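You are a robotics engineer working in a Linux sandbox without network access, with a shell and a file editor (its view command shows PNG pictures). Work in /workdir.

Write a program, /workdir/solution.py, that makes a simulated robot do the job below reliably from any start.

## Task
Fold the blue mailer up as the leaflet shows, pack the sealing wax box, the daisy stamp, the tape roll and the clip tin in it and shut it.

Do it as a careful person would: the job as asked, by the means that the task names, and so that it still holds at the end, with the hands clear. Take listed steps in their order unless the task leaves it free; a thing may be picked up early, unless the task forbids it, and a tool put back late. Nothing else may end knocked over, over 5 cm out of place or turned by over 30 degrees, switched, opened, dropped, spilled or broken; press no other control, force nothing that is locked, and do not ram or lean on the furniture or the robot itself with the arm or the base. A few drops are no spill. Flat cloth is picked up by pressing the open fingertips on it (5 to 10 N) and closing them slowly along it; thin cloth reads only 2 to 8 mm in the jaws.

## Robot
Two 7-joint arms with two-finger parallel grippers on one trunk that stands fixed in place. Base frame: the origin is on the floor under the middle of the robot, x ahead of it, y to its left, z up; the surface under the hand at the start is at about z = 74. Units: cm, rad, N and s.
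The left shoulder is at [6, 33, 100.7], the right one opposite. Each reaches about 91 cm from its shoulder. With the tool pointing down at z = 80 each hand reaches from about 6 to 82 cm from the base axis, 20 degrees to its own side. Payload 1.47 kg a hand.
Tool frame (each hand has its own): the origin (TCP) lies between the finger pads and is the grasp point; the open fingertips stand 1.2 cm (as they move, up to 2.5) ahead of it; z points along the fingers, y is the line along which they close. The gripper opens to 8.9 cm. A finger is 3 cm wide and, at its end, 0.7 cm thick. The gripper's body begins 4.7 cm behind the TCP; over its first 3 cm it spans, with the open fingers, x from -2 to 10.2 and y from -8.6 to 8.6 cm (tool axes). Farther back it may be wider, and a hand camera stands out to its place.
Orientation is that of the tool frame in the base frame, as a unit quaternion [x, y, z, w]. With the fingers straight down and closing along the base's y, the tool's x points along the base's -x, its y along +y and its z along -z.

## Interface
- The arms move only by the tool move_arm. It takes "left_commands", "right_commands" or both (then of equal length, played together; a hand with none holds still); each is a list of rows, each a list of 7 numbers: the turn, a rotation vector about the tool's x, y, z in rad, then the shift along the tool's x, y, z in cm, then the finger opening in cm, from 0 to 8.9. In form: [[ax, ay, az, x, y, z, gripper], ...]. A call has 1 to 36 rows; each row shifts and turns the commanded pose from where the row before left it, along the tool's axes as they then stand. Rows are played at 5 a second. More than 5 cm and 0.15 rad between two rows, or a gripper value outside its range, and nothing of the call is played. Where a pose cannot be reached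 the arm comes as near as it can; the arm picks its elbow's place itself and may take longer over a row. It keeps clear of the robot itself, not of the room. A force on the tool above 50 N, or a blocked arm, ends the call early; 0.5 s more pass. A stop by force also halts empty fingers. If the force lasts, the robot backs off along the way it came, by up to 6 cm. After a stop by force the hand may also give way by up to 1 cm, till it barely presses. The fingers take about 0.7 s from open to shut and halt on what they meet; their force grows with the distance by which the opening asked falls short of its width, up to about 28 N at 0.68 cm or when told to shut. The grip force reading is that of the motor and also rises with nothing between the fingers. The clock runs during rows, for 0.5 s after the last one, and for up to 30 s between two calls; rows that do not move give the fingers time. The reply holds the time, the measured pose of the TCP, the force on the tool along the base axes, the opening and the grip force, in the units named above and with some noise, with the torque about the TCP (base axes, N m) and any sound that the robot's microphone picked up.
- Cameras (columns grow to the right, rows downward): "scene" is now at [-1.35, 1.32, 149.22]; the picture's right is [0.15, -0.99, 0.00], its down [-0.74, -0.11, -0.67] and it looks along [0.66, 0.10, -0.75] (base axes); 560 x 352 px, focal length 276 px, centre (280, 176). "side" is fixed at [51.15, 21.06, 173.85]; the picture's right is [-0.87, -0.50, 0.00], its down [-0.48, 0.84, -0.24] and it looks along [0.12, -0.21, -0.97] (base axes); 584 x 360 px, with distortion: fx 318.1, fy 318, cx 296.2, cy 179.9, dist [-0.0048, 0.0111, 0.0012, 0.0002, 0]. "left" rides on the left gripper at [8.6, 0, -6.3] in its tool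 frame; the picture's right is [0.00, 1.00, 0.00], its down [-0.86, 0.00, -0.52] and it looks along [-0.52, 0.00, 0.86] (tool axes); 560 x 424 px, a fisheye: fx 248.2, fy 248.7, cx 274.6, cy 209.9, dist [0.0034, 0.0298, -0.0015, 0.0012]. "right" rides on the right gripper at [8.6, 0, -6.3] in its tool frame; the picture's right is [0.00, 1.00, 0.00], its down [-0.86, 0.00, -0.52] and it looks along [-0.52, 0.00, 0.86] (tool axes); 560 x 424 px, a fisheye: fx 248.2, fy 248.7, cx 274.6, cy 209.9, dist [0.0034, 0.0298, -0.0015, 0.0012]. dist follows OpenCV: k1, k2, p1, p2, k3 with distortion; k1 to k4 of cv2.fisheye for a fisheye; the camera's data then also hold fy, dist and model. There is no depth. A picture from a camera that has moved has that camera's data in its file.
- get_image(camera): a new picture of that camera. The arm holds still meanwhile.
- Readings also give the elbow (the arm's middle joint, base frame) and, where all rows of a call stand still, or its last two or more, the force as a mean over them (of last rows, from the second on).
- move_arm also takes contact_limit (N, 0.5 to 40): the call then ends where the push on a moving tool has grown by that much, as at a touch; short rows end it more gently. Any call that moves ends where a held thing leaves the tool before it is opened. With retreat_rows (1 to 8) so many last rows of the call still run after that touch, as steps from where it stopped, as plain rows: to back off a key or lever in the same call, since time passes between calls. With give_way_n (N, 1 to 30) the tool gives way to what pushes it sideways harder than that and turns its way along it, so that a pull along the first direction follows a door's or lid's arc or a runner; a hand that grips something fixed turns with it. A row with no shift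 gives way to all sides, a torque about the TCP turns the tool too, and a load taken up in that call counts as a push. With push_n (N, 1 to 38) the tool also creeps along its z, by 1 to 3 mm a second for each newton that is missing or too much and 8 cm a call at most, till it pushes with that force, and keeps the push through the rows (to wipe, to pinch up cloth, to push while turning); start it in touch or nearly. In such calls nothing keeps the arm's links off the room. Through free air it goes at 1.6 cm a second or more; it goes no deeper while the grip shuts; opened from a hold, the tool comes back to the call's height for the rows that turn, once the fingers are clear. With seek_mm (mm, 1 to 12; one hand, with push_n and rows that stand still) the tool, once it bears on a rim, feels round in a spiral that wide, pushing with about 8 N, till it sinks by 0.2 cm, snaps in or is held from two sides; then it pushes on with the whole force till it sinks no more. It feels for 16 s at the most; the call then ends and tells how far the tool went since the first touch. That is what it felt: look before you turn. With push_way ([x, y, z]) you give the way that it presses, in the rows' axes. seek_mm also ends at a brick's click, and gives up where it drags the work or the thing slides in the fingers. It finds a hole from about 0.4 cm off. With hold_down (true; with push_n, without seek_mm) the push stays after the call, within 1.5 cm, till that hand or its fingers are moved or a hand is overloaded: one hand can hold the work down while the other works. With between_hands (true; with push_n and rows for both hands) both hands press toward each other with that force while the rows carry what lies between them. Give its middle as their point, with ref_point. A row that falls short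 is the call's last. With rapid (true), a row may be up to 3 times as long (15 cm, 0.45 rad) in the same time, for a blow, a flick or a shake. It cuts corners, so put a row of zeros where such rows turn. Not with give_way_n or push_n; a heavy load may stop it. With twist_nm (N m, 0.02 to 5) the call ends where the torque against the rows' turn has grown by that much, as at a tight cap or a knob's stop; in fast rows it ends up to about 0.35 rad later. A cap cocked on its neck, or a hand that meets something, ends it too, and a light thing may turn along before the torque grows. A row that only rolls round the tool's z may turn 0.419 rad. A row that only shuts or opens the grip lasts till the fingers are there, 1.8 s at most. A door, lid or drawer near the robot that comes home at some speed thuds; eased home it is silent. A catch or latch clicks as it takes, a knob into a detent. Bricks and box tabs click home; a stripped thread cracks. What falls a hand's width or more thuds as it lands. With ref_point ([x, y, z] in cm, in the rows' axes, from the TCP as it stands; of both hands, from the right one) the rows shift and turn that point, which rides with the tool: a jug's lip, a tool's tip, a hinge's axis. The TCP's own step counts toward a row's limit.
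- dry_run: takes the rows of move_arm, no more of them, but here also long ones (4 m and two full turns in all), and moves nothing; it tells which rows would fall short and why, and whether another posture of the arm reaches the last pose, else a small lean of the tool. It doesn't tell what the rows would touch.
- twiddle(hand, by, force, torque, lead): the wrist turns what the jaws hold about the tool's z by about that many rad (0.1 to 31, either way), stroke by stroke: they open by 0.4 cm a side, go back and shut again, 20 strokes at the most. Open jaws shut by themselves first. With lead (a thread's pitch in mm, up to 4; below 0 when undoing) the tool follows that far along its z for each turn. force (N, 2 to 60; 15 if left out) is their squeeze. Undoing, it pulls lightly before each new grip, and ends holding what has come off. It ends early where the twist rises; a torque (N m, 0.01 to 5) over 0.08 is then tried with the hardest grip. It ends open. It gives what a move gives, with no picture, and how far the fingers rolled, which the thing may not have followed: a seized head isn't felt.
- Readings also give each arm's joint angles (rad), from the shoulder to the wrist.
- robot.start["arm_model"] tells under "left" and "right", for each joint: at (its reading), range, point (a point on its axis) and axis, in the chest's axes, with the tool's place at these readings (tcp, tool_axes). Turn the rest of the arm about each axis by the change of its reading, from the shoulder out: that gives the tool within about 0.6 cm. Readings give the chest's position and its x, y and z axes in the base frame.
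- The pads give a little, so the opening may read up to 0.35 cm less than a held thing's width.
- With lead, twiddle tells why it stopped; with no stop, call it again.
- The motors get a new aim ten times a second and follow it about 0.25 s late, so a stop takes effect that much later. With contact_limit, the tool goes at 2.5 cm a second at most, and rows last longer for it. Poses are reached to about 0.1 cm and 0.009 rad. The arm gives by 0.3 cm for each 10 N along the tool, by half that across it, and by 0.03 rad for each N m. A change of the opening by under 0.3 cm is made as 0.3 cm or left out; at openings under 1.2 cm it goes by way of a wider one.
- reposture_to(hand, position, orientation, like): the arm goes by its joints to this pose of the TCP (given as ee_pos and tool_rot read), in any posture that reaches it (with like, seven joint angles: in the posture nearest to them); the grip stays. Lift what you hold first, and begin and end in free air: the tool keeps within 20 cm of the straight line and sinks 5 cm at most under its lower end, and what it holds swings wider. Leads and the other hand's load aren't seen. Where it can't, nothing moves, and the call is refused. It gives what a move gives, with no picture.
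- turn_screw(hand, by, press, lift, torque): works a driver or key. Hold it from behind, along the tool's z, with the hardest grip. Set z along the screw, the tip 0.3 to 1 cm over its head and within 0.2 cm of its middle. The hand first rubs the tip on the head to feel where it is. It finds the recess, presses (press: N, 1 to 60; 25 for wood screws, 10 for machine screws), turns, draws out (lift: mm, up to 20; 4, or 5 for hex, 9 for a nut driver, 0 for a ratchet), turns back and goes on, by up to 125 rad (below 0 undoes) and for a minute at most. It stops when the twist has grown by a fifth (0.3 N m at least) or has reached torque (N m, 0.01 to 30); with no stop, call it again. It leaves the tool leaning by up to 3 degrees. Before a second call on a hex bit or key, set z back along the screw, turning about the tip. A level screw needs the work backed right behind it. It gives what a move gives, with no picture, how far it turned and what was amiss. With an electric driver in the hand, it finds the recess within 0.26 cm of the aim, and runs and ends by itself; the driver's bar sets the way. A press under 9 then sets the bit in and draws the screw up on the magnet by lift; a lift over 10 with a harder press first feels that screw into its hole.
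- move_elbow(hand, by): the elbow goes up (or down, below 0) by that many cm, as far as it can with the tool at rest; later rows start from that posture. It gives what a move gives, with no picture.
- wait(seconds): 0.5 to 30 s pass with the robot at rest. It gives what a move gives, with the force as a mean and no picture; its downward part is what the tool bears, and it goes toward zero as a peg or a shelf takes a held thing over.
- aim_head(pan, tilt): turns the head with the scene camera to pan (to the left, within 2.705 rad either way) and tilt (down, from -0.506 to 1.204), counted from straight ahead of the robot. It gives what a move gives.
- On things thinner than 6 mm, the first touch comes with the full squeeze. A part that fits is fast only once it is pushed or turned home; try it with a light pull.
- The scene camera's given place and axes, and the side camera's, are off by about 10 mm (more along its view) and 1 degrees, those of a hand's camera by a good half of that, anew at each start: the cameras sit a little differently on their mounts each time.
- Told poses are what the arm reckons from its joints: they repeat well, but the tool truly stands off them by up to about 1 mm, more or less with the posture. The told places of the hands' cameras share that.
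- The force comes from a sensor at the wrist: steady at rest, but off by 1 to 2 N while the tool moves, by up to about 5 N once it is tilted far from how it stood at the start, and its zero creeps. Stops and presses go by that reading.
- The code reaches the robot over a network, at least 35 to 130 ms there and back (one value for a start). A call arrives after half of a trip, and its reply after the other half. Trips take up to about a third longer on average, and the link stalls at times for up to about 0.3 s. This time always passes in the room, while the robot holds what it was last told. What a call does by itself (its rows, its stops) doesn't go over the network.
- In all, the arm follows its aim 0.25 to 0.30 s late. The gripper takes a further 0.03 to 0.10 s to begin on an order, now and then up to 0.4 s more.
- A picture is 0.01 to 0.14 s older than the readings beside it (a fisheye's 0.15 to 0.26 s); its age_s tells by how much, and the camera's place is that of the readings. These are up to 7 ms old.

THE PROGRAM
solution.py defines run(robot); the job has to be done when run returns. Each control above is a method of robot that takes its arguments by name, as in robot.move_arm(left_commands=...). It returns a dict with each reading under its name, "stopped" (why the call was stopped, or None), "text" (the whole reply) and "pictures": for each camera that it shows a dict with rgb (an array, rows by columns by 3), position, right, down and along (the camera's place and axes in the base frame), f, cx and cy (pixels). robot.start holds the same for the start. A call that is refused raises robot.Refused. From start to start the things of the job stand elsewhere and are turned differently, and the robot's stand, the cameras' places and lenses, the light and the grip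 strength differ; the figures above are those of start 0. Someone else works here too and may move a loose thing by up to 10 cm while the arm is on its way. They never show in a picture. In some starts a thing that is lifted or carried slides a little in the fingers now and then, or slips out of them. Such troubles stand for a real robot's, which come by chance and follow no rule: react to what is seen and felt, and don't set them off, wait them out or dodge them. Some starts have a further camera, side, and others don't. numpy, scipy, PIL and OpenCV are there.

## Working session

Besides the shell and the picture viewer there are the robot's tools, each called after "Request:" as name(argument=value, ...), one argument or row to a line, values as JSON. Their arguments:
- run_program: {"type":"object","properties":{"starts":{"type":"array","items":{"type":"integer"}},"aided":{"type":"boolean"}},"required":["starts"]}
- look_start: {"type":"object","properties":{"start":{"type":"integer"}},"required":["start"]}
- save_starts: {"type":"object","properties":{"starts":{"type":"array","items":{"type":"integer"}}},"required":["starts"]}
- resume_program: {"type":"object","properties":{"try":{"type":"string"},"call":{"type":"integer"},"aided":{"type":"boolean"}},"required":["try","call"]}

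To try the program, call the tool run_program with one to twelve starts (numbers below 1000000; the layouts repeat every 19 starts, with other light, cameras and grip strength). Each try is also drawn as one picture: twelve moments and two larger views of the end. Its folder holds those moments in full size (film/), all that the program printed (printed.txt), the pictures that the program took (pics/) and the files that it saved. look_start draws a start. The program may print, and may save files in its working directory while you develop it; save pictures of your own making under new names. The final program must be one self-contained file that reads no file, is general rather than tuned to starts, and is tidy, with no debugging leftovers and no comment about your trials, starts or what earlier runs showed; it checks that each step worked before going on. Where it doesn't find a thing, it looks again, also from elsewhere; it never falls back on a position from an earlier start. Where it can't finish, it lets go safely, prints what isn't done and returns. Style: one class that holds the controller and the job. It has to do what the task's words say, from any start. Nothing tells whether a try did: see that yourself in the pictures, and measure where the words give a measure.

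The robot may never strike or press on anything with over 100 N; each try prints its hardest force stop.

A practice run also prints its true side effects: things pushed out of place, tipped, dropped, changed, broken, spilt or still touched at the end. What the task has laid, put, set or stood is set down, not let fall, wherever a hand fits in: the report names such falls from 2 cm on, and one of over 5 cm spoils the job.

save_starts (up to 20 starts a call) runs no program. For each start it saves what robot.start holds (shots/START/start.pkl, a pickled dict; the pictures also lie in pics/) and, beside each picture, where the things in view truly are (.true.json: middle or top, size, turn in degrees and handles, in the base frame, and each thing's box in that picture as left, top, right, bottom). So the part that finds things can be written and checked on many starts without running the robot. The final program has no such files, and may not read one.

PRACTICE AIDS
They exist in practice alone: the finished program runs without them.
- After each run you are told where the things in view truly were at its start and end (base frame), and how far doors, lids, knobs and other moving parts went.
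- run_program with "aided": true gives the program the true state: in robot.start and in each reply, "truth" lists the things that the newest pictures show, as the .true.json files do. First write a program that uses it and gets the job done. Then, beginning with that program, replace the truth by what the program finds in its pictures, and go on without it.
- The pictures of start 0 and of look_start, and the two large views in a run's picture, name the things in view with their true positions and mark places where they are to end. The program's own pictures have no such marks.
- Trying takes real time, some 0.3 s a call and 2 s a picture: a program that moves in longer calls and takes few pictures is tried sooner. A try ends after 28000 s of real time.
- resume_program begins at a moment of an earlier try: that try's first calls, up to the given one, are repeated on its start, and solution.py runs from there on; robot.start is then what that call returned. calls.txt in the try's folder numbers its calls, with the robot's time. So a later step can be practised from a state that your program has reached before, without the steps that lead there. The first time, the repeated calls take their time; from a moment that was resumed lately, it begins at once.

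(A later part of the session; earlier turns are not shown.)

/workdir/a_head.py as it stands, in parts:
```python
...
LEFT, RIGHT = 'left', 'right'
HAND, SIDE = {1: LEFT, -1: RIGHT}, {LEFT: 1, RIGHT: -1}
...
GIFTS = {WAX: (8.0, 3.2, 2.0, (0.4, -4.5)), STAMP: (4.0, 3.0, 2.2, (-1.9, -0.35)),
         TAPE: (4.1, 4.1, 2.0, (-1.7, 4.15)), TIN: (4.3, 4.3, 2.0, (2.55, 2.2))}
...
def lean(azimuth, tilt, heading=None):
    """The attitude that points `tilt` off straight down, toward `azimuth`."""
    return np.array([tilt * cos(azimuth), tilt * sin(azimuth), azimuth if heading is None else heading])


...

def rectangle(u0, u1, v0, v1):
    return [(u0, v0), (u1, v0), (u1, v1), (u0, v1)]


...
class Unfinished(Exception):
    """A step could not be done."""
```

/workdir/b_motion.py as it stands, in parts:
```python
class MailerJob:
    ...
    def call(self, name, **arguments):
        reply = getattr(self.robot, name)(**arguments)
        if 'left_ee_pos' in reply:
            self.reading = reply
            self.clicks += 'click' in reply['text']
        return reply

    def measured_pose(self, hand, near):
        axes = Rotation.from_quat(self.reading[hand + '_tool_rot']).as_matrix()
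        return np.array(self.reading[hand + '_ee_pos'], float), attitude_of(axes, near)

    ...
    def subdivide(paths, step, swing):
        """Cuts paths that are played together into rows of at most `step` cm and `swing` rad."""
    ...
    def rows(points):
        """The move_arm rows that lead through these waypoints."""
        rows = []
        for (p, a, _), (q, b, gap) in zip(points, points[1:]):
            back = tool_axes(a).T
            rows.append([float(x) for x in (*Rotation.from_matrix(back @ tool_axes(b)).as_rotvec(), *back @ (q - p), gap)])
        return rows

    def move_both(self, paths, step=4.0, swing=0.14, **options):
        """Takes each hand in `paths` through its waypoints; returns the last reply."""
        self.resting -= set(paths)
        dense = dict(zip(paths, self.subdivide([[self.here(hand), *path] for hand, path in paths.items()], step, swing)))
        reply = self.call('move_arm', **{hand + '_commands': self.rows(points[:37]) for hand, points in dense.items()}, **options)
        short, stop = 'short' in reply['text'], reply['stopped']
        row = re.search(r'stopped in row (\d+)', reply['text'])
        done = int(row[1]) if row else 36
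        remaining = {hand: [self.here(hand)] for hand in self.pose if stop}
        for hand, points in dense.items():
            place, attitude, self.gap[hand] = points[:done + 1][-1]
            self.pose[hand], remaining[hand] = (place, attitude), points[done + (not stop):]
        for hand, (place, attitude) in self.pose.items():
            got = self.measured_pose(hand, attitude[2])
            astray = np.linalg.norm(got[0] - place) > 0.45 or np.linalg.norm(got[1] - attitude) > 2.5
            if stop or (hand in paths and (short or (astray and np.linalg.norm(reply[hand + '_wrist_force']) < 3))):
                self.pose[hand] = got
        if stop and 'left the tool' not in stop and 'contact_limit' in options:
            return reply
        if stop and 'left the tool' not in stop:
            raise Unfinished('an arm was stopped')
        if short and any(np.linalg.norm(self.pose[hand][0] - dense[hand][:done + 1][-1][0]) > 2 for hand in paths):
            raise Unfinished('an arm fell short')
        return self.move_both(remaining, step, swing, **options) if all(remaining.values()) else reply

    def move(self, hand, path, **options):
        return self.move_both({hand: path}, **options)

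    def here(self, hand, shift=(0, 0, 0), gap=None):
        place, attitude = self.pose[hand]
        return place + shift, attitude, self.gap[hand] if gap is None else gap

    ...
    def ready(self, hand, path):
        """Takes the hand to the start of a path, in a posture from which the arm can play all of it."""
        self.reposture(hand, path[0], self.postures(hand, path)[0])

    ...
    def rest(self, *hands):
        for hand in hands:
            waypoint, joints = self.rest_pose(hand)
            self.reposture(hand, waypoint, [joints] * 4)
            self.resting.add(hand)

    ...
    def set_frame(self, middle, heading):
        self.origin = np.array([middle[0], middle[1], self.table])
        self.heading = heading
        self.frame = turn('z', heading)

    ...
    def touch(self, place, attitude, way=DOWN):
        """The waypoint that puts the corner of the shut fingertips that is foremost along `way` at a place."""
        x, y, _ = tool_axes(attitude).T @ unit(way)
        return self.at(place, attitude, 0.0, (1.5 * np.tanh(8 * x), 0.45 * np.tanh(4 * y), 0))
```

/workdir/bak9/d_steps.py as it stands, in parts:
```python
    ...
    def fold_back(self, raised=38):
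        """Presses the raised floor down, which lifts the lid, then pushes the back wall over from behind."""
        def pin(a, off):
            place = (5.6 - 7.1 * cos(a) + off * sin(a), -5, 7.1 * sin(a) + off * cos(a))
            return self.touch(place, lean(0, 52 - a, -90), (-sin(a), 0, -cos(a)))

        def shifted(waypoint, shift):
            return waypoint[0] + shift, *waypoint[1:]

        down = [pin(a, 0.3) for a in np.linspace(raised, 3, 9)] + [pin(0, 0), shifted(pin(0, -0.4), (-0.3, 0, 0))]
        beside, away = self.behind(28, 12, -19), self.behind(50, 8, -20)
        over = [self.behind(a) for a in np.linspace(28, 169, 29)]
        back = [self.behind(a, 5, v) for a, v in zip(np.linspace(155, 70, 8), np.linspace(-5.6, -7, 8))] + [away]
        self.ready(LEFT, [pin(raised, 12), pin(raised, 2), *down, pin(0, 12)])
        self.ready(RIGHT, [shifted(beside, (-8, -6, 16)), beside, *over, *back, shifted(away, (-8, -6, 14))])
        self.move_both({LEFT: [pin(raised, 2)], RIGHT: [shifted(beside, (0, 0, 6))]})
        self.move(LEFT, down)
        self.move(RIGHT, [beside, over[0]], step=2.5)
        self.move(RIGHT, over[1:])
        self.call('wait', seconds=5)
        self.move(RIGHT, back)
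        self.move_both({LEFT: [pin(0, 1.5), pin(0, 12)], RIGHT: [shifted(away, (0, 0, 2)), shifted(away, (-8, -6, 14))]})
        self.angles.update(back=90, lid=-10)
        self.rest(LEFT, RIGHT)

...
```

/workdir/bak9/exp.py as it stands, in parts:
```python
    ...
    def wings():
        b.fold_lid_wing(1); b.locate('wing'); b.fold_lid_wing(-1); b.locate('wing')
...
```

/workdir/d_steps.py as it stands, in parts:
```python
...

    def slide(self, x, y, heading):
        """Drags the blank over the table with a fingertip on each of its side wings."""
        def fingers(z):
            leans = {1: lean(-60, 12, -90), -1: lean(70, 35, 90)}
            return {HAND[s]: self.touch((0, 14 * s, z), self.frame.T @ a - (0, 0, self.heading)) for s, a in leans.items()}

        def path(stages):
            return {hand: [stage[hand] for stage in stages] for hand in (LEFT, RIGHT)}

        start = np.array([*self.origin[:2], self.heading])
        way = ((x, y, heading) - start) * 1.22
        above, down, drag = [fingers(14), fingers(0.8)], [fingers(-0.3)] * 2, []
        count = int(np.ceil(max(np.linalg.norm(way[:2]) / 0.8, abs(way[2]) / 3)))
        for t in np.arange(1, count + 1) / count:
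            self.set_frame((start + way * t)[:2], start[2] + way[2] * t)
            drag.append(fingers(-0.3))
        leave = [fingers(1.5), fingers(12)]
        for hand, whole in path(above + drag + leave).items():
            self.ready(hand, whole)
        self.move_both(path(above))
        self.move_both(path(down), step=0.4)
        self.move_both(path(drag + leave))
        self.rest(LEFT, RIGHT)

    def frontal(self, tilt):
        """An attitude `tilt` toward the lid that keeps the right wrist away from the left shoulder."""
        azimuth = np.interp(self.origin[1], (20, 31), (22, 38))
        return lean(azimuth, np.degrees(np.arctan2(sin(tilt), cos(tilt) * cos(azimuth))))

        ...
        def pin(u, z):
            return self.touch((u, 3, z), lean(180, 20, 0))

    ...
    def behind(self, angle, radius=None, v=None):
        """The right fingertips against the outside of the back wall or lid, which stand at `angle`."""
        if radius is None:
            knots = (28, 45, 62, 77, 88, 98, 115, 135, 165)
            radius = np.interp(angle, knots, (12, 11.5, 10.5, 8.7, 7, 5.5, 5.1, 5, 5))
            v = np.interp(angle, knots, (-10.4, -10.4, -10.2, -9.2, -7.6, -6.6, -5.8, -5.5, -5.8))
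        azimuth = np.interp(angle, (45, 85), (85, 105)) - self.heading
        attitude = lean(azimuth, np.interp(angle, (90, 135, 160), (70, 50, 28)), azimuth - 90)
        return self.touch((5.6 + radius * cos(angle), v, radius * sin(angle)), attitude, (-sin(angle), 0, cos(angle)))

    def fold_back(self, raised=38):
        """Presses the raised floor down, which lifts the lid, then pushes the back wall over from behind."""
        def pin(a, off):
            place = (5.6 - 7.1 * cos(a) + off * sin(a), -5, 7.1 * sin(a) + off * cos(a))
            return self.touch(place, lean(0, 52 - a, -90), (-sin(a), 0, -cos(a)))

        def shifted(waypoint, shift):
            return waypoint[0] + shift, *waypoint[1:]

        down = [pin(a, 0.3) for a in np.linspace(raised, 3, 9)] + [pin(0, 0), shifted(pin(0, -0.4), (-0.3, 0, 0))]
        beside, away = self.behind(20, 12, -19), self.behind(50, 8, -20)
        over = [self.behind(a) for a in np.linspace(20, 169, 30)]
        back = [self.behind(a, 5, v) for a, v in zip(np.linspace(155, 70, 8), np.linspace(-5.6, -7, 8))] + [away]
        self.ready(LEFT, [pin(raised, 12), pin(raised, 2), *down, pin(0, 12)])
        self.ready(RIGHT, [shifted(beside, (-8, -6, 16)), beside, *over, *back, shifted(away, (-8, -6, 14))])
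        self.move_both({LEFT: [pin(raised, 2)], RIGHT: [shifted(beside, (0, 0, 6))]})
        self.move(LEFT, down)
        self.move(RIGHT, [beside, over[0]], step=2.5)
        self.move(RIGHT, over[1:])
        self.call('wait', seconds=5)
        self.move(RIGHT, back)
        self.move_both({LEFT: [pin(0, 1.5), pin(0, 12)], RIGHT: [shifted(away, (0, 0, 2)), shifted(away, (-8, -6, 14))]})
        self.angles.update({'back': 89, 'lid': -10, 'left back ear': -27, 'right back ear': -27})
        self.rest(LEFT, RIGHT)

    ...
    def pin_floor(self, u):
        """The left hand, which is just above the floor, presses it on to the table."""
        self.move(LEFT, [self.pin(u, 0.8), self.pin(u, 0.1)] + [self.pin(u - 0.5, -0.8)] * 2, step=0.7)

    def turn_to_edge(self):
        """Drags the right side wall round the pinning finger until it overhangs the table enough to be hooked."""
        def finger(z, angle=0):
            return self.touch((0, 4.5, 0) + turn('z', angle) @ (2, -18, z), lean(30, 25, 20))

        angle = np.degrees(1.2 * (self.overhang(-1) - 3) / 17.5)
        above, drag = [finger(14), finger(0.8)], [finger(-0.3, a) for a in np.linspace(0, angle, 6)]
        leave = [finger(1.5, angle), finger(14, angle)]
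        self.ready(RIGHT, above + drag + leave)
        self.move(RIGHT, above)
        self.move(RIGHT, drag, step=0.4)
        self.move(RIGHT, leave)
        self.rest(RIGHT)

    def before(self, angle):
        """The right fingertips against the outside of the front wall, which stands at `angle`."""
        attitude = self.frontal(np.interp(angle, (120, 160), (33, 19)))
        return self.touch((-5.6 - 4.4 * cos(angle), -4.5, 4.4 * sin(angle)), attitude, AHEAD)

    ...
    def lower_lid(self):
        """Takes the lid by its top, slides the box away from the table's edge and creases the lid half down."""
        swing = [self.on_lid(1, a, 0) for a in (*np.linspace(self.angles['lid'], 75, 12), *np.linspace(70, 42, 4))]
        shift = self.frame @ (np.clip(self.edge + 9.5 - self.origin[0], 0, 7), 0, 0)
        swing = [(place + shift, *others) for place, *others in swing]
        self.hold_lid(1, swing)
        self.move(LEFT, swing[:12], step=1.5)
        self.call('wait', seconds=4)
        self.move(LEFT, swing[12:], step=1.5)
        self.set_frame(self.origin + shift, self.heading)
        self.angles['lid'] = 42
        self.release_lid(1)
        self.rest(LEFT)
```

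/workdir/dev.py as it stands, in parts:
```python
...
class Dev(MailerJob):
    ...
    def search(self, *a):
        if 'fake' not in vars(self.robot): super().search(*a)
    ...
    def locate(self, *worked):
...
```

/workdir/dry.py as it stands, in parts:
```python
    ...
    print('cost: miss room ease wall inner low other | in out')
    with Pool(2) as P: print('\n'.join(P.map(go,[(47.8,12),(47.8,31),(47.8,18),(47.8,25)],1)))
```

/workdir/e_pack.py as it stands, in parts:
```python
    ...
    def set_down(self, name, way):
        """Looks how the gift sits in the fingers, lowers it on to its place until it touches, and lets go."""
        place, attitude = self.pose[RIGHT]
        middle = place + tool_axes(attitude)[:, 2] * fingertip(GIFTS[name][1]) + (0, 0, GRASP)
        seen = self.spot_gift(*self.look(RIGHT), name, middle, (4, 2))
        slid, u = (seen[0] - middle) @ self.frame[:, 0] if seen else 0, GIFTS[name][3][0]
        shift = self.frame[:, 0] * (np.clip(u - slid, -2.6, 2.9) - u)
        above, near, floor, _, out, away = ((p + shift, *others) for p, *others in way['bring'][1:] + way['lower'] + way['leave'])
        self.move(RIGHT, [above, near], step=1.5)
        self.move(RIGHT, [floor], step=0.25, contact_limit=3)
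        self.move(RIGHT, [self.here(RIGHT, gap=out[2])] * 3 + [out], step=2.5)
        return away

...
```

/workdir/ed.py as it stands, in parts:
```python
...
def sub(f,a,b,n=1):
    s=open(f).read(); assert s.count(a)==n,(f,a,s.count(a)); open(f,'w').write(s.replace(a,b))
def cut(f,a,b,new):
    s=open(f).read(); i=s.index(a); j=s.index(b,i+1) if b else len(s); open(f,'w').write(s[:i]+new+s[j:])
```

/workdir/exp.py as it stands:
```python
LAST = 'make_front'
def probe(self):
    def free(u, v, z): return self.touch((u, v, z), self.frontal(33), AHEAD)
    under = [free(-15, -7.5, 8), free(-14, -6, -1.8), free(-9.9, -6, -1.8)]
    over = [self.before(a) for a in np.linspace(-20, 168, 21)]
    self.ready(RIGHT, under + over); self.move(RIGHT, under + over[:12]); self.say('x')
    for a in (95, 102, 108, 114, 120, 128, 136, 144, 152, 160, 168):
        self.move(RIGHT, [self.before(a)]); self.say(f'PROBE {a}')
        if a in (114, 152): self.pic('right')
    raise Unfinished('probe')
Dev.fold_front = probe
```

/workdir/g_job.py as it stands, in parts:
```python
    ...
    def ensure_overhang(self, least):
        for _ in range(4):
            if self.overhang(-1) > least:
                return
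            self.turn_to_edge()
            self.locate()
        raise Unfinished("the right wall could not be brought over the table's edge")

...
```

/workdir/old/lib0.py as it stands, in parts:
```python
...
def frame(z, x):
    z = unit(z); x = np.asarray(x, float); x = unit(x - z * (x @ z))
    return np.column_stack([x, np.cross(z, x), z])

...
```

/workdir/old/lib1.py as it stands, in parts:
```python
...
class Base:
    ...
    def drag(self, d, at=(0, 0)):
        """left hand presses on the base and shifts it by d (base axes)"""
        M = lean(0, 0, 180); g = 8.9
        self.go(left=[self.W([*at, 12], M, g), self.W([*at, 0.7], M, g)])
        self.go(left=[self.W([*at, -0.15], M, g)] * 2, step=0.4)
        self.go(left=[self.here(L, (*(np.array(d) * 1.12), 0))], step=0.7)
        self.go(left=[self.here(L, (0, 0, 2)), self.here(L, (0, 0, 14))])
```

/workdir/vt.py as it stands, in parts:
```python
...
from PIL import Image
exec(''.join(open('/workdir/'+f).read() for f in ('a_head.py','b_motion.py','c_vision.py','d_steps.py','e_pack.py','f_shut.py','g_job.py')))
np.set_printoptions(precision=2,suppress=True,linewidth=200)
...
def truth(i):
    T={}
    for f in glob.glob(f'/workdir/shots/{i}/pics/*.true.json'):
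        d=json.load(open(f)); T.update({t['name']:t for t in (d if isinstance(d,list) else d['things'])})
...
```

```bash
cd /workdir && echo "LAST = 'shut'" > exp.py && grep -h "crease_back: R.*back" runs/054_*/log.txt | cut -c1-150; grep -c turn_to_edge runs/054_*/log.txt; python3 - <<'E'
from ed import *
from vt import truth,GIFTS,np
print([(i,round(np.mean([truth(i)[n]['centre'][1] for n in GIFTS])+37.5,1)) for i in range(19)])
sub('d_steps.py',"""        beside, away = self.behind(20, 12, -19), self.behind(50, 8, -20)
        over = [self.behind(a) for a in np.linspace(20, 169, 30)]""","""        beside, away = self.behind(28, 12, -19), self.behind(50, 8, -20)
        over = [self.behind(a) for a in np.linspace(28, 169, 29)]""")
sub('d_steps.py',"np.interp(angle, (90, 135, 160), (70, 50, 28))","np.interp(angle, (28, 45, 90, 135, 160), (66, 70, 70, 50, 28))")
sub('d_steps.py',"over = [self.before(a) for a in np.linspace(-20, 168, 21)]","over = [self.before(a) for a in (*np.linspace(-20, 125, 16), *np.linspace(130, 168, 10))]")
cut('b_motion.py',"    def move_both(self","    def move(self",'''    def move_both(self, paths, step=4.0, swing=0.14, wary=False, **options):
        """Takes each hand in `paths` through its waypoints; returns the last reply.

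        After a stop by force the rest is tried once more, `wary` and slowly."""
        self.resting -= set(paths)
        dense = dict(zip(paths, self.subdivide([[self.here(hand), *path] for hand, path in paths.items()], step, swing)))
        reply = self.call('move_arm', **{hand + '_commands': self.rows(points[:37]) for hand, points in dense.items()}, **options)
        short, stop = 'short' in reply['text'], reply['stopped']
        jolted = bool(stop) and 'left the tool' not in stop
        row = re.search(r'stopped in row (\\d+)', reply['text'])
        done = int(row[1]) if row else 36
        remaining = {hand: [self.here(hand)] for hand in self.pose if stop}
        for hand, points in dense.items():
            place, attitude, self.gap[hand] = points[:done + 1][-1]
            self.pose[hand], remaining[hand] = (place, attitude), points[max(0, done + (not stop) - 3 * jolted):]
        for hand, (place, attitude) in self.pose.items():
            got = self.measured_pose(hand, attitude[2])
            miss = np.linalg.norm(got[0] - place)
            astray = miss > 0.45 or np.linalg.norm(got[1] - attitude) > 2.5
            if stop or (hand in paths and (short or (astray and np.linalg.norm(reply[hand + '_wrist_force']) < 3))):
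                self.pose[hand] = got
                if short and not stop and miss > 2:
                    raise Unfinished(f'the {hand} arm fell short')
        if jolted and 'contact_limit' in options:
            return reply
        if jolted and wary:
            raise Unfinished('an arm was stopped twice')
        if jolted:
            return self.move_both(remaining, min(step, 0.3), 0.04, True, **options)
        return self.move_both(remaining, step, swing, wary, **options) if all(remaining.values()) else reply

''')
cut('d_steps.py',"    def slide(self, x, y, heading):","    def frontal(",'''    def drag(self, fingers, x, y, heading):
        """Plans the paths on which pressed fingers take the mailer to a new place; they slip, so they go further."""
        start = np.array([*self.origin[:2], self.heading])
        way = ((x, y, heading) - start) * 1.22
        count, stages = int(max(np.linalg.norm(way[:2]) / 0.8, abs(way[2]) / 3)) + 3, []
        for t in np.arange(count + 1) / count:
            self.set_frame((start + way * t)[:2], start[2] + way[2] * t)
            stages.append(fingers())
        return {hand: [stage[hand] for stage in stages] for hand in (LEFT, RIGHT)}

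    def slide(self, x, y, heading):
        """Drags the blank over the table with a fingertip on each of its side wings."""
        def fingers(z=-0.3):
            leans = {1: lean(-60, 12, -90), -1: lean(70, 35, 90)}
            return {HAND[s]: self.touch((0, 14 * s, z), self.frame.T @ a - (0, 0, self.heading)) for s, a in leans.items()}

        paths = self.drag(fingers, x, y, heading)
        above = {hand: [raised(path[0], 14), raised(path[0], 1.1)] for hand, path in paths.items()}
        onward = {hand: path + [raised(path[-1], 1.8), raised(path[-1], 12)] for hand, path in paths.items()}
        for hand in paths:
            self.ready(hand, above[hand] + onward[hand])
        self.move_both(above)
        self.move_both({hand: path[:1] for hand, path in paths.items()}, step=0.4)
        self.move_both(onward)
        self.rest(LEFT, RIGHT)

''')
cut('d_steps.py',"    def turn_to_edge(self):","    def before(",'''    def drag_to_edge(self):
        """Drags the box by the pinning finger and one on the right side wall, so that this overhangs the table more."""
        def fingers():
            return {LEFT: self.pin(0, -0.4), RIGHT: self.touch((2, -13.5, -0.6), lean(30, 25, 20))}

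        origin, heading = self.origin, self.heading
        paths = self.drag(fingers, self.edge + 2.6, origin[1], min(heading, -5))
        self.set_frame(origin, heading)
        above, leave = ([raised(paths[RIGHT][i], z) for z in heights] for i, heights in ((0, (14, 1.4)), (-1, (2, 14))))
        self.ready(RIGHT, above + paths[RIGHT] + leave)
        self.move(RIGHT, above)
        self.move_both(paths, step=0.4)
        self.move_both({LEFT: [raised(paths[LEFT][-1], 1.4)], RIGHT: leave})
        self.rest(RIGHT)
        self.locate()
        self.pin_floor(0)

''')
sub('g_job.py',"self.turn_to_edge()","self.drag_to_edge()")
sub('a_head.py',"def rectangle(",'''def shifted(waypoint, shift):
    return waypoint[0] + shift, *waypoint[1:]


def raised(waypoint, height):
    return shifted(waypoint, (0, 0, height))


def rectangle(''')
sub('d_steps.py','''        def shifted(waypoint, shift):
            return waypoint[0] + shift, *waypoint[1:]

''','')
sub('d_steps.py',"swing = [(place + shift, *others) for place, *others in swing]","swing = [shifted(waypoint, shift) for waypoint in swing]")
sub('e_pack.py',"((p + shift, *others) for p, *others in way['bring'][1:] + way['lower'] + way['leave'])","(shifted(w, shift) for w in way['bring'][1:] + way['lower'] + way['leave'])")
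sub('dry.py',"[(47.8,12),(47.8,31),(47.8,18),(47.8,25)]","eval(os.environ.get('S','[(47.8,12),(47.8,31),(47.8,18),(47.8,25),(52.8,25),(52.8,29)]'))")
E
./mk; S='[(52.8,24.6),(52.8,29)]' python3 dry.py
```

```text
#68 crease_back: R[-17.3 -11.8 10.4] F[-0.0 0.4 1.5] | [1.7 -0.2 3.7] y1 t40 back 40
#68 crease_back: R[-17.3 -12.0 10.3] F[0.2 0.2 0.2] | [1.8 -0.3 3.6] y2 t40 back 40
#68 crease_back: R[-17.3 -11.9 10.5] F[-0.0 0.1 0.0] | [1.7 -0.1 3.6] y2 t40 back 40
#68 crease_back: R[-17.2 -11.8 10.4] F[-0.1 0.3 0.3] | [1.8 -0.2 3.7] y1 t40 back 40
#57 crease_back: R[-17.3 -11.9 10.4] F[0.1 0.1 -0.1] | [1.7 -0.3 3.5] y2 t40 back 40
#57 crease_back: R[-17.3 -11.8 10.3] F[-0.7 -0.2 -0.7] | [1.9 -0.3 3.6] y1 t40 back 40
runs/054_start1/log.txt:16
runs/054_start14/log.txt:0
runs/054_start2/log.txt:0
runs/054_start3/log.txt:0
runs/054_start5/log.txt:0
runs/054_start6/log.txt:0
[(0, np.float64(24.0)), (1, np.float64(22.4)), (2, np.float64(23.9)), (3, np.float64(24.2)), (4, np.float64(22.9)), (5, np.float64(24.5)), (6, np.float64(19.4)), (7, np.float64(11.2)), (8, np.float64(26.4)), (9, np.float64(20.8)), (10, np.float64(27.4)), (11, np.float64(19.5)), (12, np.float64(21.9)), (13, np.float64(15.0)), (14, np.float64(30.2)), (15, np.float64(26.9)), (16, np.float64(21.1)), (17, np.float64(25.5)), (18, np.float64(28.8))]
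cost: miss room ease wall inner low other | in out
   short ['move_both', 'move', 'fold_ear'] left 1.4
The mailer is folded, packed and shut.
   short ['move_both', 'move', 'fold_ear'] left 2.2
   short ['move_both', 'move', 'fold_ear'] left 1.4
   short ['move_both', 'move', 'pack'] right 0.6
   short ['move_both', 'move', 'set_down'] right 0.5
   short ['move_both', 'move', 'set_down'] right 0.4
   short ['move_both', 'move', 'set_down'] right 0.3
   short ['move_both', 'move', 'set_down'] right 0.5
   short ['move_both', 'move', 'fold_lid_wing'] left 0.3
The mailer is folded, packed and shut.
(52.8, 24.6) #142 fold_ear ready l [-0.3 1.3 0.3 0.5 0.4 1.8 0.1] off 0.3 cost [4.3 0.2 2.0 0.0 0.0 0.0 0.0 0.3 0.2]
(52.8, 24.6) #187 take ready r [0.1 0.5 0.2 1.6 -0.1 1.3 0.0] off 0.0 cost [0.0 1.5 0.0 0.0 0.0 0.0 0.0 0.2 0.4]
(52.8, 24.6) #251 take ready r [0.2 0.6 0.3 1.4 -0.4 1.1 -1.7] off 0.0 cost [0.0 1.4 0.8 0.0 0.0 0.0 0.0 0.1 0.5]
(52.8, 24.6) #277 fold_lid_wing ready l [-0.3 1.0 0.3 0.6 0.5 1.8 0.1] off 0.0 cost [0.0 0.0 1.1 0.0 0.0 0.0 0.0 0.3 0.2]
(52.8, 29) #62 fold_back ready l [0.2 0.3 -0.1 2.0 0.0 0.6 -1.5] off 0.0 cost [0.0 0.5 0.7 0.0 0.0 0.0 0.0 0.3 0.5]
(52.8, 29) #63 fold_back ready r [-0.2 0.5 0.5 1.8 1.2 0.9 -0.5] off 0.0 cost [0.0 0.0 0.4 0.0 0.0 0.0 0.8 0.4 0.4]
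(52.8, 29) #142 fold_ear ready l [-0.4 1.4 0.8 0.4 0.0 1.9 0.1] off 0.0 cost [6.8 0.5 2.0 0.0 0.0 0.0 0.0 0.4 0.4]
(52.8, 29) #187 take ready r [0.3 0.5 0.0 1.5 -0.0 1.3 0.0] off 0.0 cost [0.0 1.1 0.0 0.0 0.0 0.0 0.0 0.1 0.4]
(52.8, 29) #229 take ready r [-0.1 0.4 0.7 2.0 -0.8 0.6 -2.0] off 0.0 cost [0.0 0.4 1.1 0.0 0.2 0.0 0.0 0.2 0.6]
(52.8, 29) #250 take ready r [-0.6 1.1 1.4 1.7 -1.2 0.9 -2.9] off 0.0 cost [2.0 1.0 1.9 0.0 0.4 0.0 0.0 0.3 0.5]
(52.8, 29) #276 fold_lid_wing ready l [-0.4 1.2 0.4 0.4 0.3 1.9 0.1] off 0.2 cost [1.0 0.2 2.0 0.0 0.0 0.0 0.0 0.3 0.2]
(52.8, 29) #289 fold_lid_wing ready r [0.2 1.2 0.4 0.4 0.4 1.5 0.5] off 0.0 cost [0.6 0.2 2.0 0.0 0.0 0.0 0.0 0.3 0.2]
```

```bash
cd /workdir && ls && wc -l a_head.py b_motion.py c_vision.py d_steps.py e_pack.py f_shut.py g_job.py dev.py && cat a_head.py b_motion.py
```

```text
__pycache__
a_head.py
armmodel.py
b_motion.py
bak
bak9
c_vision.py
cam.py
d_steps.py
dev.py
dry.py
e_pack.py
ed.py
exp.py
exp_main.py
f_shut.py
fake.py
final
g_job.py
kin.py
lg
lib2.py
mk
model.py
mont.py
old
opt.py
packtest.py
pics
post.py
runs
shots
solution.py
start0
steps.py
tail.py
tmp
vt.py
z_main.py
  143 a_head.py
  213 b_motion.py
  292 c_vision.py
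  323 d_steps.py
   93 e_pack.py
   59 f_shut.py
  152 g_job.py
  125 dev.py
 1400 total
"""Folds the blue mailer, packs the four gifts into it and shuts it.

Places on the mailer are given in its own frame (u, v, z), in cm: the origin is the middle of its
floor on the table, u runs toward the lid and v to the left. Angles are in degrees. A tool attitude
is a triple: the lean from straight down toward x and toward y, and the heading of the tool's x.
A waypoint is (TCP position, attitude, finger opening).
"""
import re
from contextlib import suppress

import cv2
import numpy as np
from scipy.optimize import least_squares
from scipy.spatial import cKDTree
from scipy.spatial.transform import Rotation

LEFT, RIGHT = 'left', 'right'
HAND, SIDE = {1: LEFT, -1: RIGHT}, {LEFT: 1, RIGHT: -1}
DOWN, AHEAD = (0, 0, -1), (1, 0, 0)
FLIP = np.diag([1.0, -1.0, -1.0])
# Joint angles at which each arm points its tool down over the table, with the elbow up.
EASY = {LEFT: (-0.08, -0.4, 0, 2.25, 0, 1.29, -0.08), RIGHT: (0.57, -0.05, 0, 1.92, 0, 1.28, 0.05)}
WAX, STAMP, TAPE, TIN = 'sealing wax box', 'daisy stamp', 'tape roll', 'clip tin'
# The gifts' length, width and height, and their places (u, v) in the mailer.
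GIFTS = {WAX: (8.0, 3.2, 2.0, (0.4, -4.5)), STAMP: (4.0, 3.0, 2.2, (-1.9, -0.35)),
         TAPE: (4.1, 4.1, 2.0, (-1.7, 4.15)), TIN: (4.3, 4.3, 2.0, (2.55, 2.2))}
# How far below a gift's top the fingertips take it, and the size of a cell in the maps in which gifts are sought.
GRASP, GRAIN = 1.15, 0.125
# Spheres (x, y, z in the tool frame, radius) that cover a shut gripper and its camera.
GRIPPER = np.array([(0, 0, 1.2, 1.6), (0, 0, -2, 2), (0, 2.5, -6.5, 3), (0, -2.5, -6.5, 3), (9, 0, -8, 2),
                    (-4.5, 0, -11, 2.5), (0, 0, -13, 5.3)])


def sin(a):
    return np.sin(np.radians(a))


def cos(a):
    return np.cos(np.radians(a))


def turn(axis, angle):
    return Rotation.from_euler(axis, angle, degrees=True).as_matrix()


def unit(v):
    return np.asarray(v, float) / np.linalg.norm(v)


def fingertip(gap):
    """How far the fingertips stand ahead of the TCP at this opening."""
    return np.sqrt(5.5 ** 2 - (gap / 2 - 0.9) ** 2) - 3.0


def lean(azimuth, tilt, heading=None):
    """The attitude that points `tilt` off straight down, toward `azimuth`."""
    return np.array([tilt * cos(azimuth), tilt * sin(azimuth), azimuth if heading is None else heading])


def tool_axes(attitude):
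    x, y, heading = attitude
    return Rotation.from_rotvec(np.radians([y, -x, 0])).as_matrix() @ turn('z', heading) @ FLIP


def attitude_of(axes, near=0):
    """The inverse of tool_axes, with the heading taken within half a turn of `near`."""
    z = axes[:, 2]
    attitude = lean(np.degrees(np.arctan2(z[1], z[0])), np.degrees(np.arccos(np.clip(-z[2], -1, 1))), 0)
    x = (tool_axes(attitude) @ FLIP).T @ axes[:, 0]
    attitude[2] = (np.degrees(np.arctan2(x[1], x[0])) - near + 180) % 360 - 180 + near
    return attitude


def shifted(waypoint, shift):
    return waypoint[0] + shift, *waypoint[1:]


def raised(waypoint, height):
    return shifted(waypoint, (0, 0, height))


def rectangle(u0, u1, v0, v1):
    return [(u0, v0), (u1, v0), (u1, v1), (u0, v1)]


def cut_out():
    """The panels of the blank: (parent, point on the crease, way out from it, outline when flat)."""
    def mirrored(half):
        return half + [(u, -v) for u, v in half[::-1]]

    ear = [(5.8, 8.85), (11.07, 8.85), (10.92, 11.4), (9.4, 14), (5.8, 14)]
    wing = [(11.5, 8.24), (11.75, 9.25), (12.45, 10.4), (13.45, 11.4), (14.8, 12.3), (16.25, 13.1), (20.1, 13.1), (21.9, 8.24)]
    panels = {'floor': (None, (0, 0), (1, 0), rectangle(-5.6, 5.6, -9.08, 9.08)),
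              'front': ('floor', (-5.6, 0), (-1, 0), mirrored([(-5.6, 8.85), (-11.24, 8.85), (-11.24, 1), (-10.4, 0.6)])),
              'back': ('floor', (5.6, 0), (1, 0), rectangle(5.6, 11.3, -8.85, 8.85)),
              'lid': ('back', (11.3, 0), (1, 0), rectangle(11.3, 22.28, -8.24, 8.24)),
              'tuck': ('lid', (22.28, 0), (1, 0), mirrored([(22.28, 7.85), (25.3, 7.85), (26.4, 7.5), (27.1, 6.75), (27.4, 5.6)]))}
    for s, side in HAND.items():
        for name, parent, crease, outline in (
                ('front ear', 'front', 8.85, [(-u, v) for u, v in ear]),
                ('back ear', 'back', 8.85, ear),
                ('wall', 'floor', 9.08, rectangle(-5.55, 5.55, 9.08, 14.79)),
                ('wall top', side + ' wall', 14.79, rectangle(-5.4, 5.4, 14.79, 15.27)),
                ('inner wall', side + ' wall top', 15.27, [(-5.3, 15.27), (5.3, 15.27), (5.1, 20.65), (-5.1, 20.65)]),
                ('lid wing', 'lid', 8.24, wing)):
            panels[f'{side} {name}'] = (parent, (0, s * crease), (0, s), [(u, s * v) for u, v in outline])
    return panels


def ring(outline):
    """Points at most 1 cm apart round an outline."""
    corners = np.array(outline, float)
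    return np.concatenate([np.linspace(a, b, int(np.linalg.norm(b - a)) + 1, endpoint=False)
                           for a, b in zip(corners, np.roll(corners, -1, axis=0))])


PANELS = cut_out()
RIMS = {name: ring(panel[3]) for name, panel in PANELS.items()}
RIM_SIZES = [len(rim) for rim in RIMS.values()]
RIM_NEXT = np.concatenate([np.roll(part, -1) for part in np.split(np.arange(sum(RIM_SIZES)), np.cumsum(RIM_SIZES)[:-1])])


def fold(angles):
    """Where each panel lies at these crease angles, as a 4 x 4 transform of the flat blank."""
    frames = {}
    for name, (parent, point, way, _) in PANELS.items():
        own = np.eye(4)
        own[:3, :3] = Rotation.from_rotvec(np.radians(angles.get(name, 0)) * np.array([way[1], -way[0], 0])).as_matrix()
        own[:3, 3] = (*point, 0) - own[:3, :3] @ (*point, 0) + (0, 0, 0 if parent else 0.09)
        frames[name] = frames[parent] @ own if parent else own
    return frames


def on_panel(angles, name, u, v):
    """A point on the outside of a panel, and the way that a push there folds it."""
    frame = fold(angles)[name]
    return (frame @ (u, v, -0.09, 1))[:3], frame[:3, 2]


class Unfinished(Exception):
    """A step could not be done."""


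class MailerJob:
    def __init__(self, robot):
        self.robot = robot
        self.reading = robot.start
        self.arms = robot.start['arm_model']
        self.chest = np.array(robot.start['chest position'])
        self.pose = {hand: self.measured_pose(hand, 0) for hand in (LEFT, RIGHT)}
        self.gap = {hand: min(8.9, robot.start[hand + '_finger_gap']) for hand in (LEFT, RIGHT)}
        self.random = np.random.default_rng(0)
        self.table = 74.0
        self.left_bound = 55.0
        self.edge = self.tray = self.lane = None
        self.angles, self.locked = {}, set()
        self.camera_error = {camera: np.zeros(6) for camera in ('scene', LEFT, RIGHT)}
        self.clicks = 0
        self.resting = set()
        self.set_frame((60, 20), 0)

    # ---- Moving the arms

    def call(self, name, **arguments):
        reply = getattr(self.robot, name)(**arguments)
        if 'left_ee_pos' in reply:
            self.reading = reply
            self.clicks += 'click' in reply['text']
        return reply

    def measured_pose(self, hand, near):
        axes = Rotation.from_quat(self.reading[hand + '_tool_rot']).as_matrix()
        return np.array(self.reading[hand + '_ee_pos'], float), attitude_of(axes, near)

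    @staticmethod
    def subdivide(paths, step, swing):
        """Cuts paths that are played together into rows of at most `step` cm and `swing` rad."""
        rows = [[path[0]] for path in paths]
        for i in range(1, max(map(len, paths))):
            legs = [(row[-1], path[min(i, len(path) - 1)]) for row, path in zip(rows, paths)]
            size = max(max(np.linalg.norm(b[0] - a[0]) / step, np.radians(np.linalg.norm(b[1] - a[1])) / swing)
                       for a, b in legs)
            count = max(1, int(np.ceil(size - 1e-6)))
            for row, (a, b) in zip(rows, legs):
                row += [(a[0] + (b[0] - a[0]) * t, a[1] + (b[1] - a[1]) * t, b[2]) for t in np.arange(1, count + 1) / count]
        return rows

    @staticmethod
    def rows(points):
        """The move_arm rows that lead through these waypoints."""
        rows = []
        for (p, a, _), (q, b, gap) in zip(points, points[1:]):
            back = tool_axes(a).T
            rows.append([float(x) for x in (*Rotation.from_matrix(back @ tool_axes(b)).as_rotvec(), *back @ (q - p), gap)])
        return rows

    def move_both(self, paths, step=4.0, swing=0.14, wary=False, **options):
        """Takes each hand in `paths` through its waypoints; returns the last reply.

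        After a stop by force the rest is tried once more, `wary` and slowly."""
        self.resting -= set(paths)
        dense = dict(zip(paths, self.subdivide([[self.here(hand), *path] for hand, path in paths.items()], step, swing)))
        reply = self.call('move_arm', **{hand + '_commands': self.rows(points[:37]) for hand, points in dense.items()}, **options)
        short, stop = 'short' in reply['text'], reply['stopped']
        jolted = bool(stop) and 'left the tool' not in stop
        row = re.search(r'stopped in row (\d+)', reply['text'])
        done = int(row[1]) if row else 36
        remaining = {hand: [self.here(hand)] for hand in self.pose if stop}
        for hand, points in dense.items():
            place, attitude, self.gap[hand] = points[:done + 1][-1]
            self.pose[hand], remaining[hand] = (place, attitude), points[max(0, done + (not stop) - 3 * jolted):]
        for hand, (place, attitude) in self.pose.items():
            got = self.measured_pose(hand, attitude[2])
            miss = np.linalg.norm(got[0] - place)
            astray = miss > 0.45 or np.linalg.norm(got[1] - attitude) > 2.5
            if stop or (hand in paths and (short or (astray and np.linalg.norm(reply[hand + '_wrist_force']) < 3))):
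                self.pose[hand] = got
                if short and not stop and miss > 2:
                    raise Unfinished(f'the {hand} arm fell short')
        if jolted and 'contact_limit' in options:
            return reply
        if jolted and wary:
            raise Unfinished('an arm was stopped twice')
        if jolted:
            return self.move_both(remaining, min(step, 0.3), 0.04, True, **options)
        return self.move_both(remaining, step, swing, wary, **options) if all(remaining.values()) else reply

    def move(self, hand, path, **options):
        return self.move_both({hand: path}, **options)

    def here(self, hand, shift=(0, 0, 0), gap=None):
        place, attitude = self.pose[hand]
        return place + shift, attitude, self.gap[hand] if gap is None else gap

    def chain(self, hand, joints):
        """TCP, tool axes, joint points and joint axes for each row of joint angles."""
        arm = self.arms[hand]
        axes, shift = np.tile(np.eye(3), (len(joints), 1, 1)), np.tile(self.chest, (len(joints), 1))
        points, shafts = [], []
        for i in range(7):
            points.append(axes @ arm['point'][i] + shift)
            shafts.append(axes @ unit(arm['axis'][i]))
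            own = Rotation.from_rotvec(shafts[i] * (joints[:, i:i + 1] - arm['at'][i])).as_matrix()
            axes, shift = own @ axes, np.einsum('nij,nj->ni', own, shift - points[i]) + points[i]
        return axes @ arm['tcp'] + shift, axes @ np.transpose(arm['tool_axes']), np.stack(points, 1), np.stack(shafts, 1)

    def follow(self, hand, joints, waypoint, rounds):
        """Brings each row of joint angles to a waypoint by least joint motion, as the arm does."""
        low, high = np.transpose(self.arms[hand]['range'])
        goal = tool_axes(waypoint[1])
        for _ in range(rounds):
            tcp, axes, points, shafts = self.chain(hand, joints)
            miss = np.c_[(waypoint[0] - tcp) / 30, Rotation.from_matrix(goal @ axes.transpose(0, 2, 1)).as_rotvec()]
            slope = np.concatenate([np.cross(shafts, tcp[:, None] - points) / 30, shafts], 2)
            room = np.minimum(joints - low, high - joints)
            eased = slope * np.clip(room / 0.4, 0.05, 1)[..., None]
            change = (eased @ np.linalg.solve(slope.transpose(0, 2, 1) @ eased + 2e-3 * np.eye(6), miss[..., None]))[..., 0]
            joints = np.clip(joints + change / np.maximum(1, np.abs(change).max(1, keepdims=True) / 0.3), low, high)
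        ease = np.linalg.svd(slope, compute_uv=False)[:, -1]
        return joints, 30 * np.linalg.norm(miss, axis=1), room.min(1), ease, points

    def clearance(self, tcp, axes, gap):
        """How far the gripper stays from the mailer at each of these poses."""
        spheres = np.r_[GRIPPER, [(0, s * (gap / 2 + 3), -4, 1.8) for s in HAND]]
        balls = tcp[..., None, :] + spheres[:, :3] @ np.swapaxes(axes, -1, -2)
        return (cKDTree(self.card_points()).query(balls)[0] - spheres[:, 3]).min(-1)

    def swing_cost(self, hand, start, end):
        """How near a joint-space move comes to the mailer and the table, and how far it bows out."""
        t = np.linspace(0, 1, 12)[:, None, None]
        tcp, axes, _, _ = self.chain(hand, (start + (end - start) * t).reshape(-1, 7))
        tcp, axes = tcp.reshape(12, -1, 3), axes.reshape(12, -1, 3, 3)
        lowest = (tcp[..., 2:] + axes[..., 2, :] @ GRIPPER[:, :3].T - GRIPPER[:, 3]).min(-1)
        clear = np.minimum(self.clearance(tcp, axes, self.gap[hand]), lowest - self.table - 2)
        bow = np.linalg.norm(tcp - tcp[0] - (tcp[-1] - tcp[0]) * t, axis=2)
        cost = 0.6 * np.maximum(0, 3 - clear) + 2 * np.maximum(0, 1 - clear) + 0.3 * np.maximum(0, bow - 14) + 0.02 * bow
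        return cost.max(0) + 0.1 * np.linalg.norm(end - start, axis=1)

    def postures(self, hand, path):
        """Joint angles for the first waypoint, best first for playing the whole path and leaving again, and their cost."""
        seeds = EASY[hand] + self.random.normal(size=(200, 7)) * (0.7, 0.5, 0.7, 0.3, 0.9, 0.3, 0.9)
        seeds[::3, 5] -= 2.1
        first = joints = self.follow(hand, seeds, path[0], 40)[0]
        side, cost = SIDE[hand], np.zeros((7, len(seeds)))
        other = self.chain(HAND[-side], np.array([self.reading[HAND[-side] + '_joint angles']]))[2][0]
        upper, fore = cKDTree(np.linspace(other[1], other[3], 8)), cKDTree(np.r_[np.linspace(other[3], other[4], 8), other[6:]])
        for waypoint in self.subdivide([path], 2.5, 0.09)[0]:
            joints, miss, room, ease, points = self.follow(hand, joints, waypoint, 3)
            elbow = points[:, 3]
            own = np.r_[np.linspace(elbow, points[:, 4], 4), [points[:, 6]]]
            cost = np.maximum(cost, [3 * (miss - 0.1), 3 * (0.5 - room), 12 * (0.17 - ease),
                                     0.3 * (points[..., 1].max(1) + 7 - self.left_bound),
                                     0.1 * (14 - side * elbow[:, 1]), 0.1 * (self.table + 24 - elbow[:, 2]),
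                                     0.6 * np.maximum(21.5 - upper.query(own)[0], 17 - fore.query(own)[0]).max(0)])
        now, rests = (np.tile(q, (len(seeds), 1)) for q in (self.reading[hand + '_joint angles'], self.rest_pose(hand)[1]))
        cost = np.r_[cost, [self.swing_cost(hand, now, first), self.swing_cost(hand, joints, rests)]]
        order = np.argsort(cost.sum(0))
        self.plan_note = cost[:, order[0]] #dev
        return first[order][:40:5], cost.sum(0).min()

    def reposture(self, hand, waypoint, postures):
        place, attitude = waypoint[:2]
        self.resting.discard(hand)
        for joints in postures:
            try:
                self.call('reposture_to', hand=hand, position=[float(x) for x in place], like=[float(x) for x in joints],
                          orientation=[float(x) for x in Rotation.from_matrix(tool_axes(attitude)).as_quat()])
            except self.robot.Refused:
                continue
            self.pose[hand] = self.measured_pose(hand, attitude[2])
            return
        raise Unfinished(f'the {hand} arm found no way to its next place')

    def ready(self, hand, path):
        """Takes the hand to the start of a path, in a posture from which the arm can play all of it."""
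        self.reposture(hand, path[0], self.postures(hand, path)[0])

    def rest_pose(self, hand):
        """The waypoint and joint angles at which a hand waits beside the mailer, with its camera on it."""
        y = min(self.origin[1] + 20 * SIDE[hand], 22 + 22 * SIDE[hand])
        waypoint = np.array([52, y, self.table + 33]), np.array([0, 0, 45 * SIDE[hand]]), self.gap[hand]
        return waypoint, self.follow(hand, np.array([EASY[hand]]), waypoint, 30)[0][0]

    def rest(self, *hands):
        for hand in hands:
            waypoint, joints = self.rest_pose(hand)
            self.reposture(hand, waypoint, [joints] * 4)
            self.resting.add(hand)

    # ---- The mailer's frame

    def set_frame(self, middle, heading):
        self.origin = np.array([middle[0], middle[1], self.table])
        self.heading = heading
        self.frame = turn('z', heading)

    def card_points(self):
        """Points about 1 cm apart on all panels, in the base frame."""
        points = []
        for name, frame in fold(self.angles).items():
            outline = np.array(PANELS[name][3])
            u, v = np.meshgrid(*(np.linspace(a, b, int(b - a) + 2) for a, b in zip(outline.min(0), outline.max(0))))
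            points.append(np.c_[u.ravel(), v.ravel()] @ frame[:3, :2].T + frame[:3, 3])
        return np.concatenate(points) @ self.frame.T + self.origin

    def at(self, place, attitude, gap=0.0, spot=(0, 0, 0)):
        """The waypoint that puts a spot of the fingertips (tool axes, from their middle) at a place on the mailer."""
        attitude = self.frame @ attitude + (0, 0, self.heading)
        tip = np.add(spot, (0, 0, fingertip(gap)))
        return self.origin + self.frame @ place - tool_axes(attitude) @ tip, attitude, gap

    def touch(self, place, attitude, way=DOWN):
        """The waypoint that puts the corner of the shut fingertips that is foremost along `way` at a place."""
        x, y, _ = tool_axes(attitude).T @ unit(way)
        return self.at(place, attitude, 0.0, (1.5 * np.tanh(8 * x), 0.45 * np.tanh(4 * y), 0))
```

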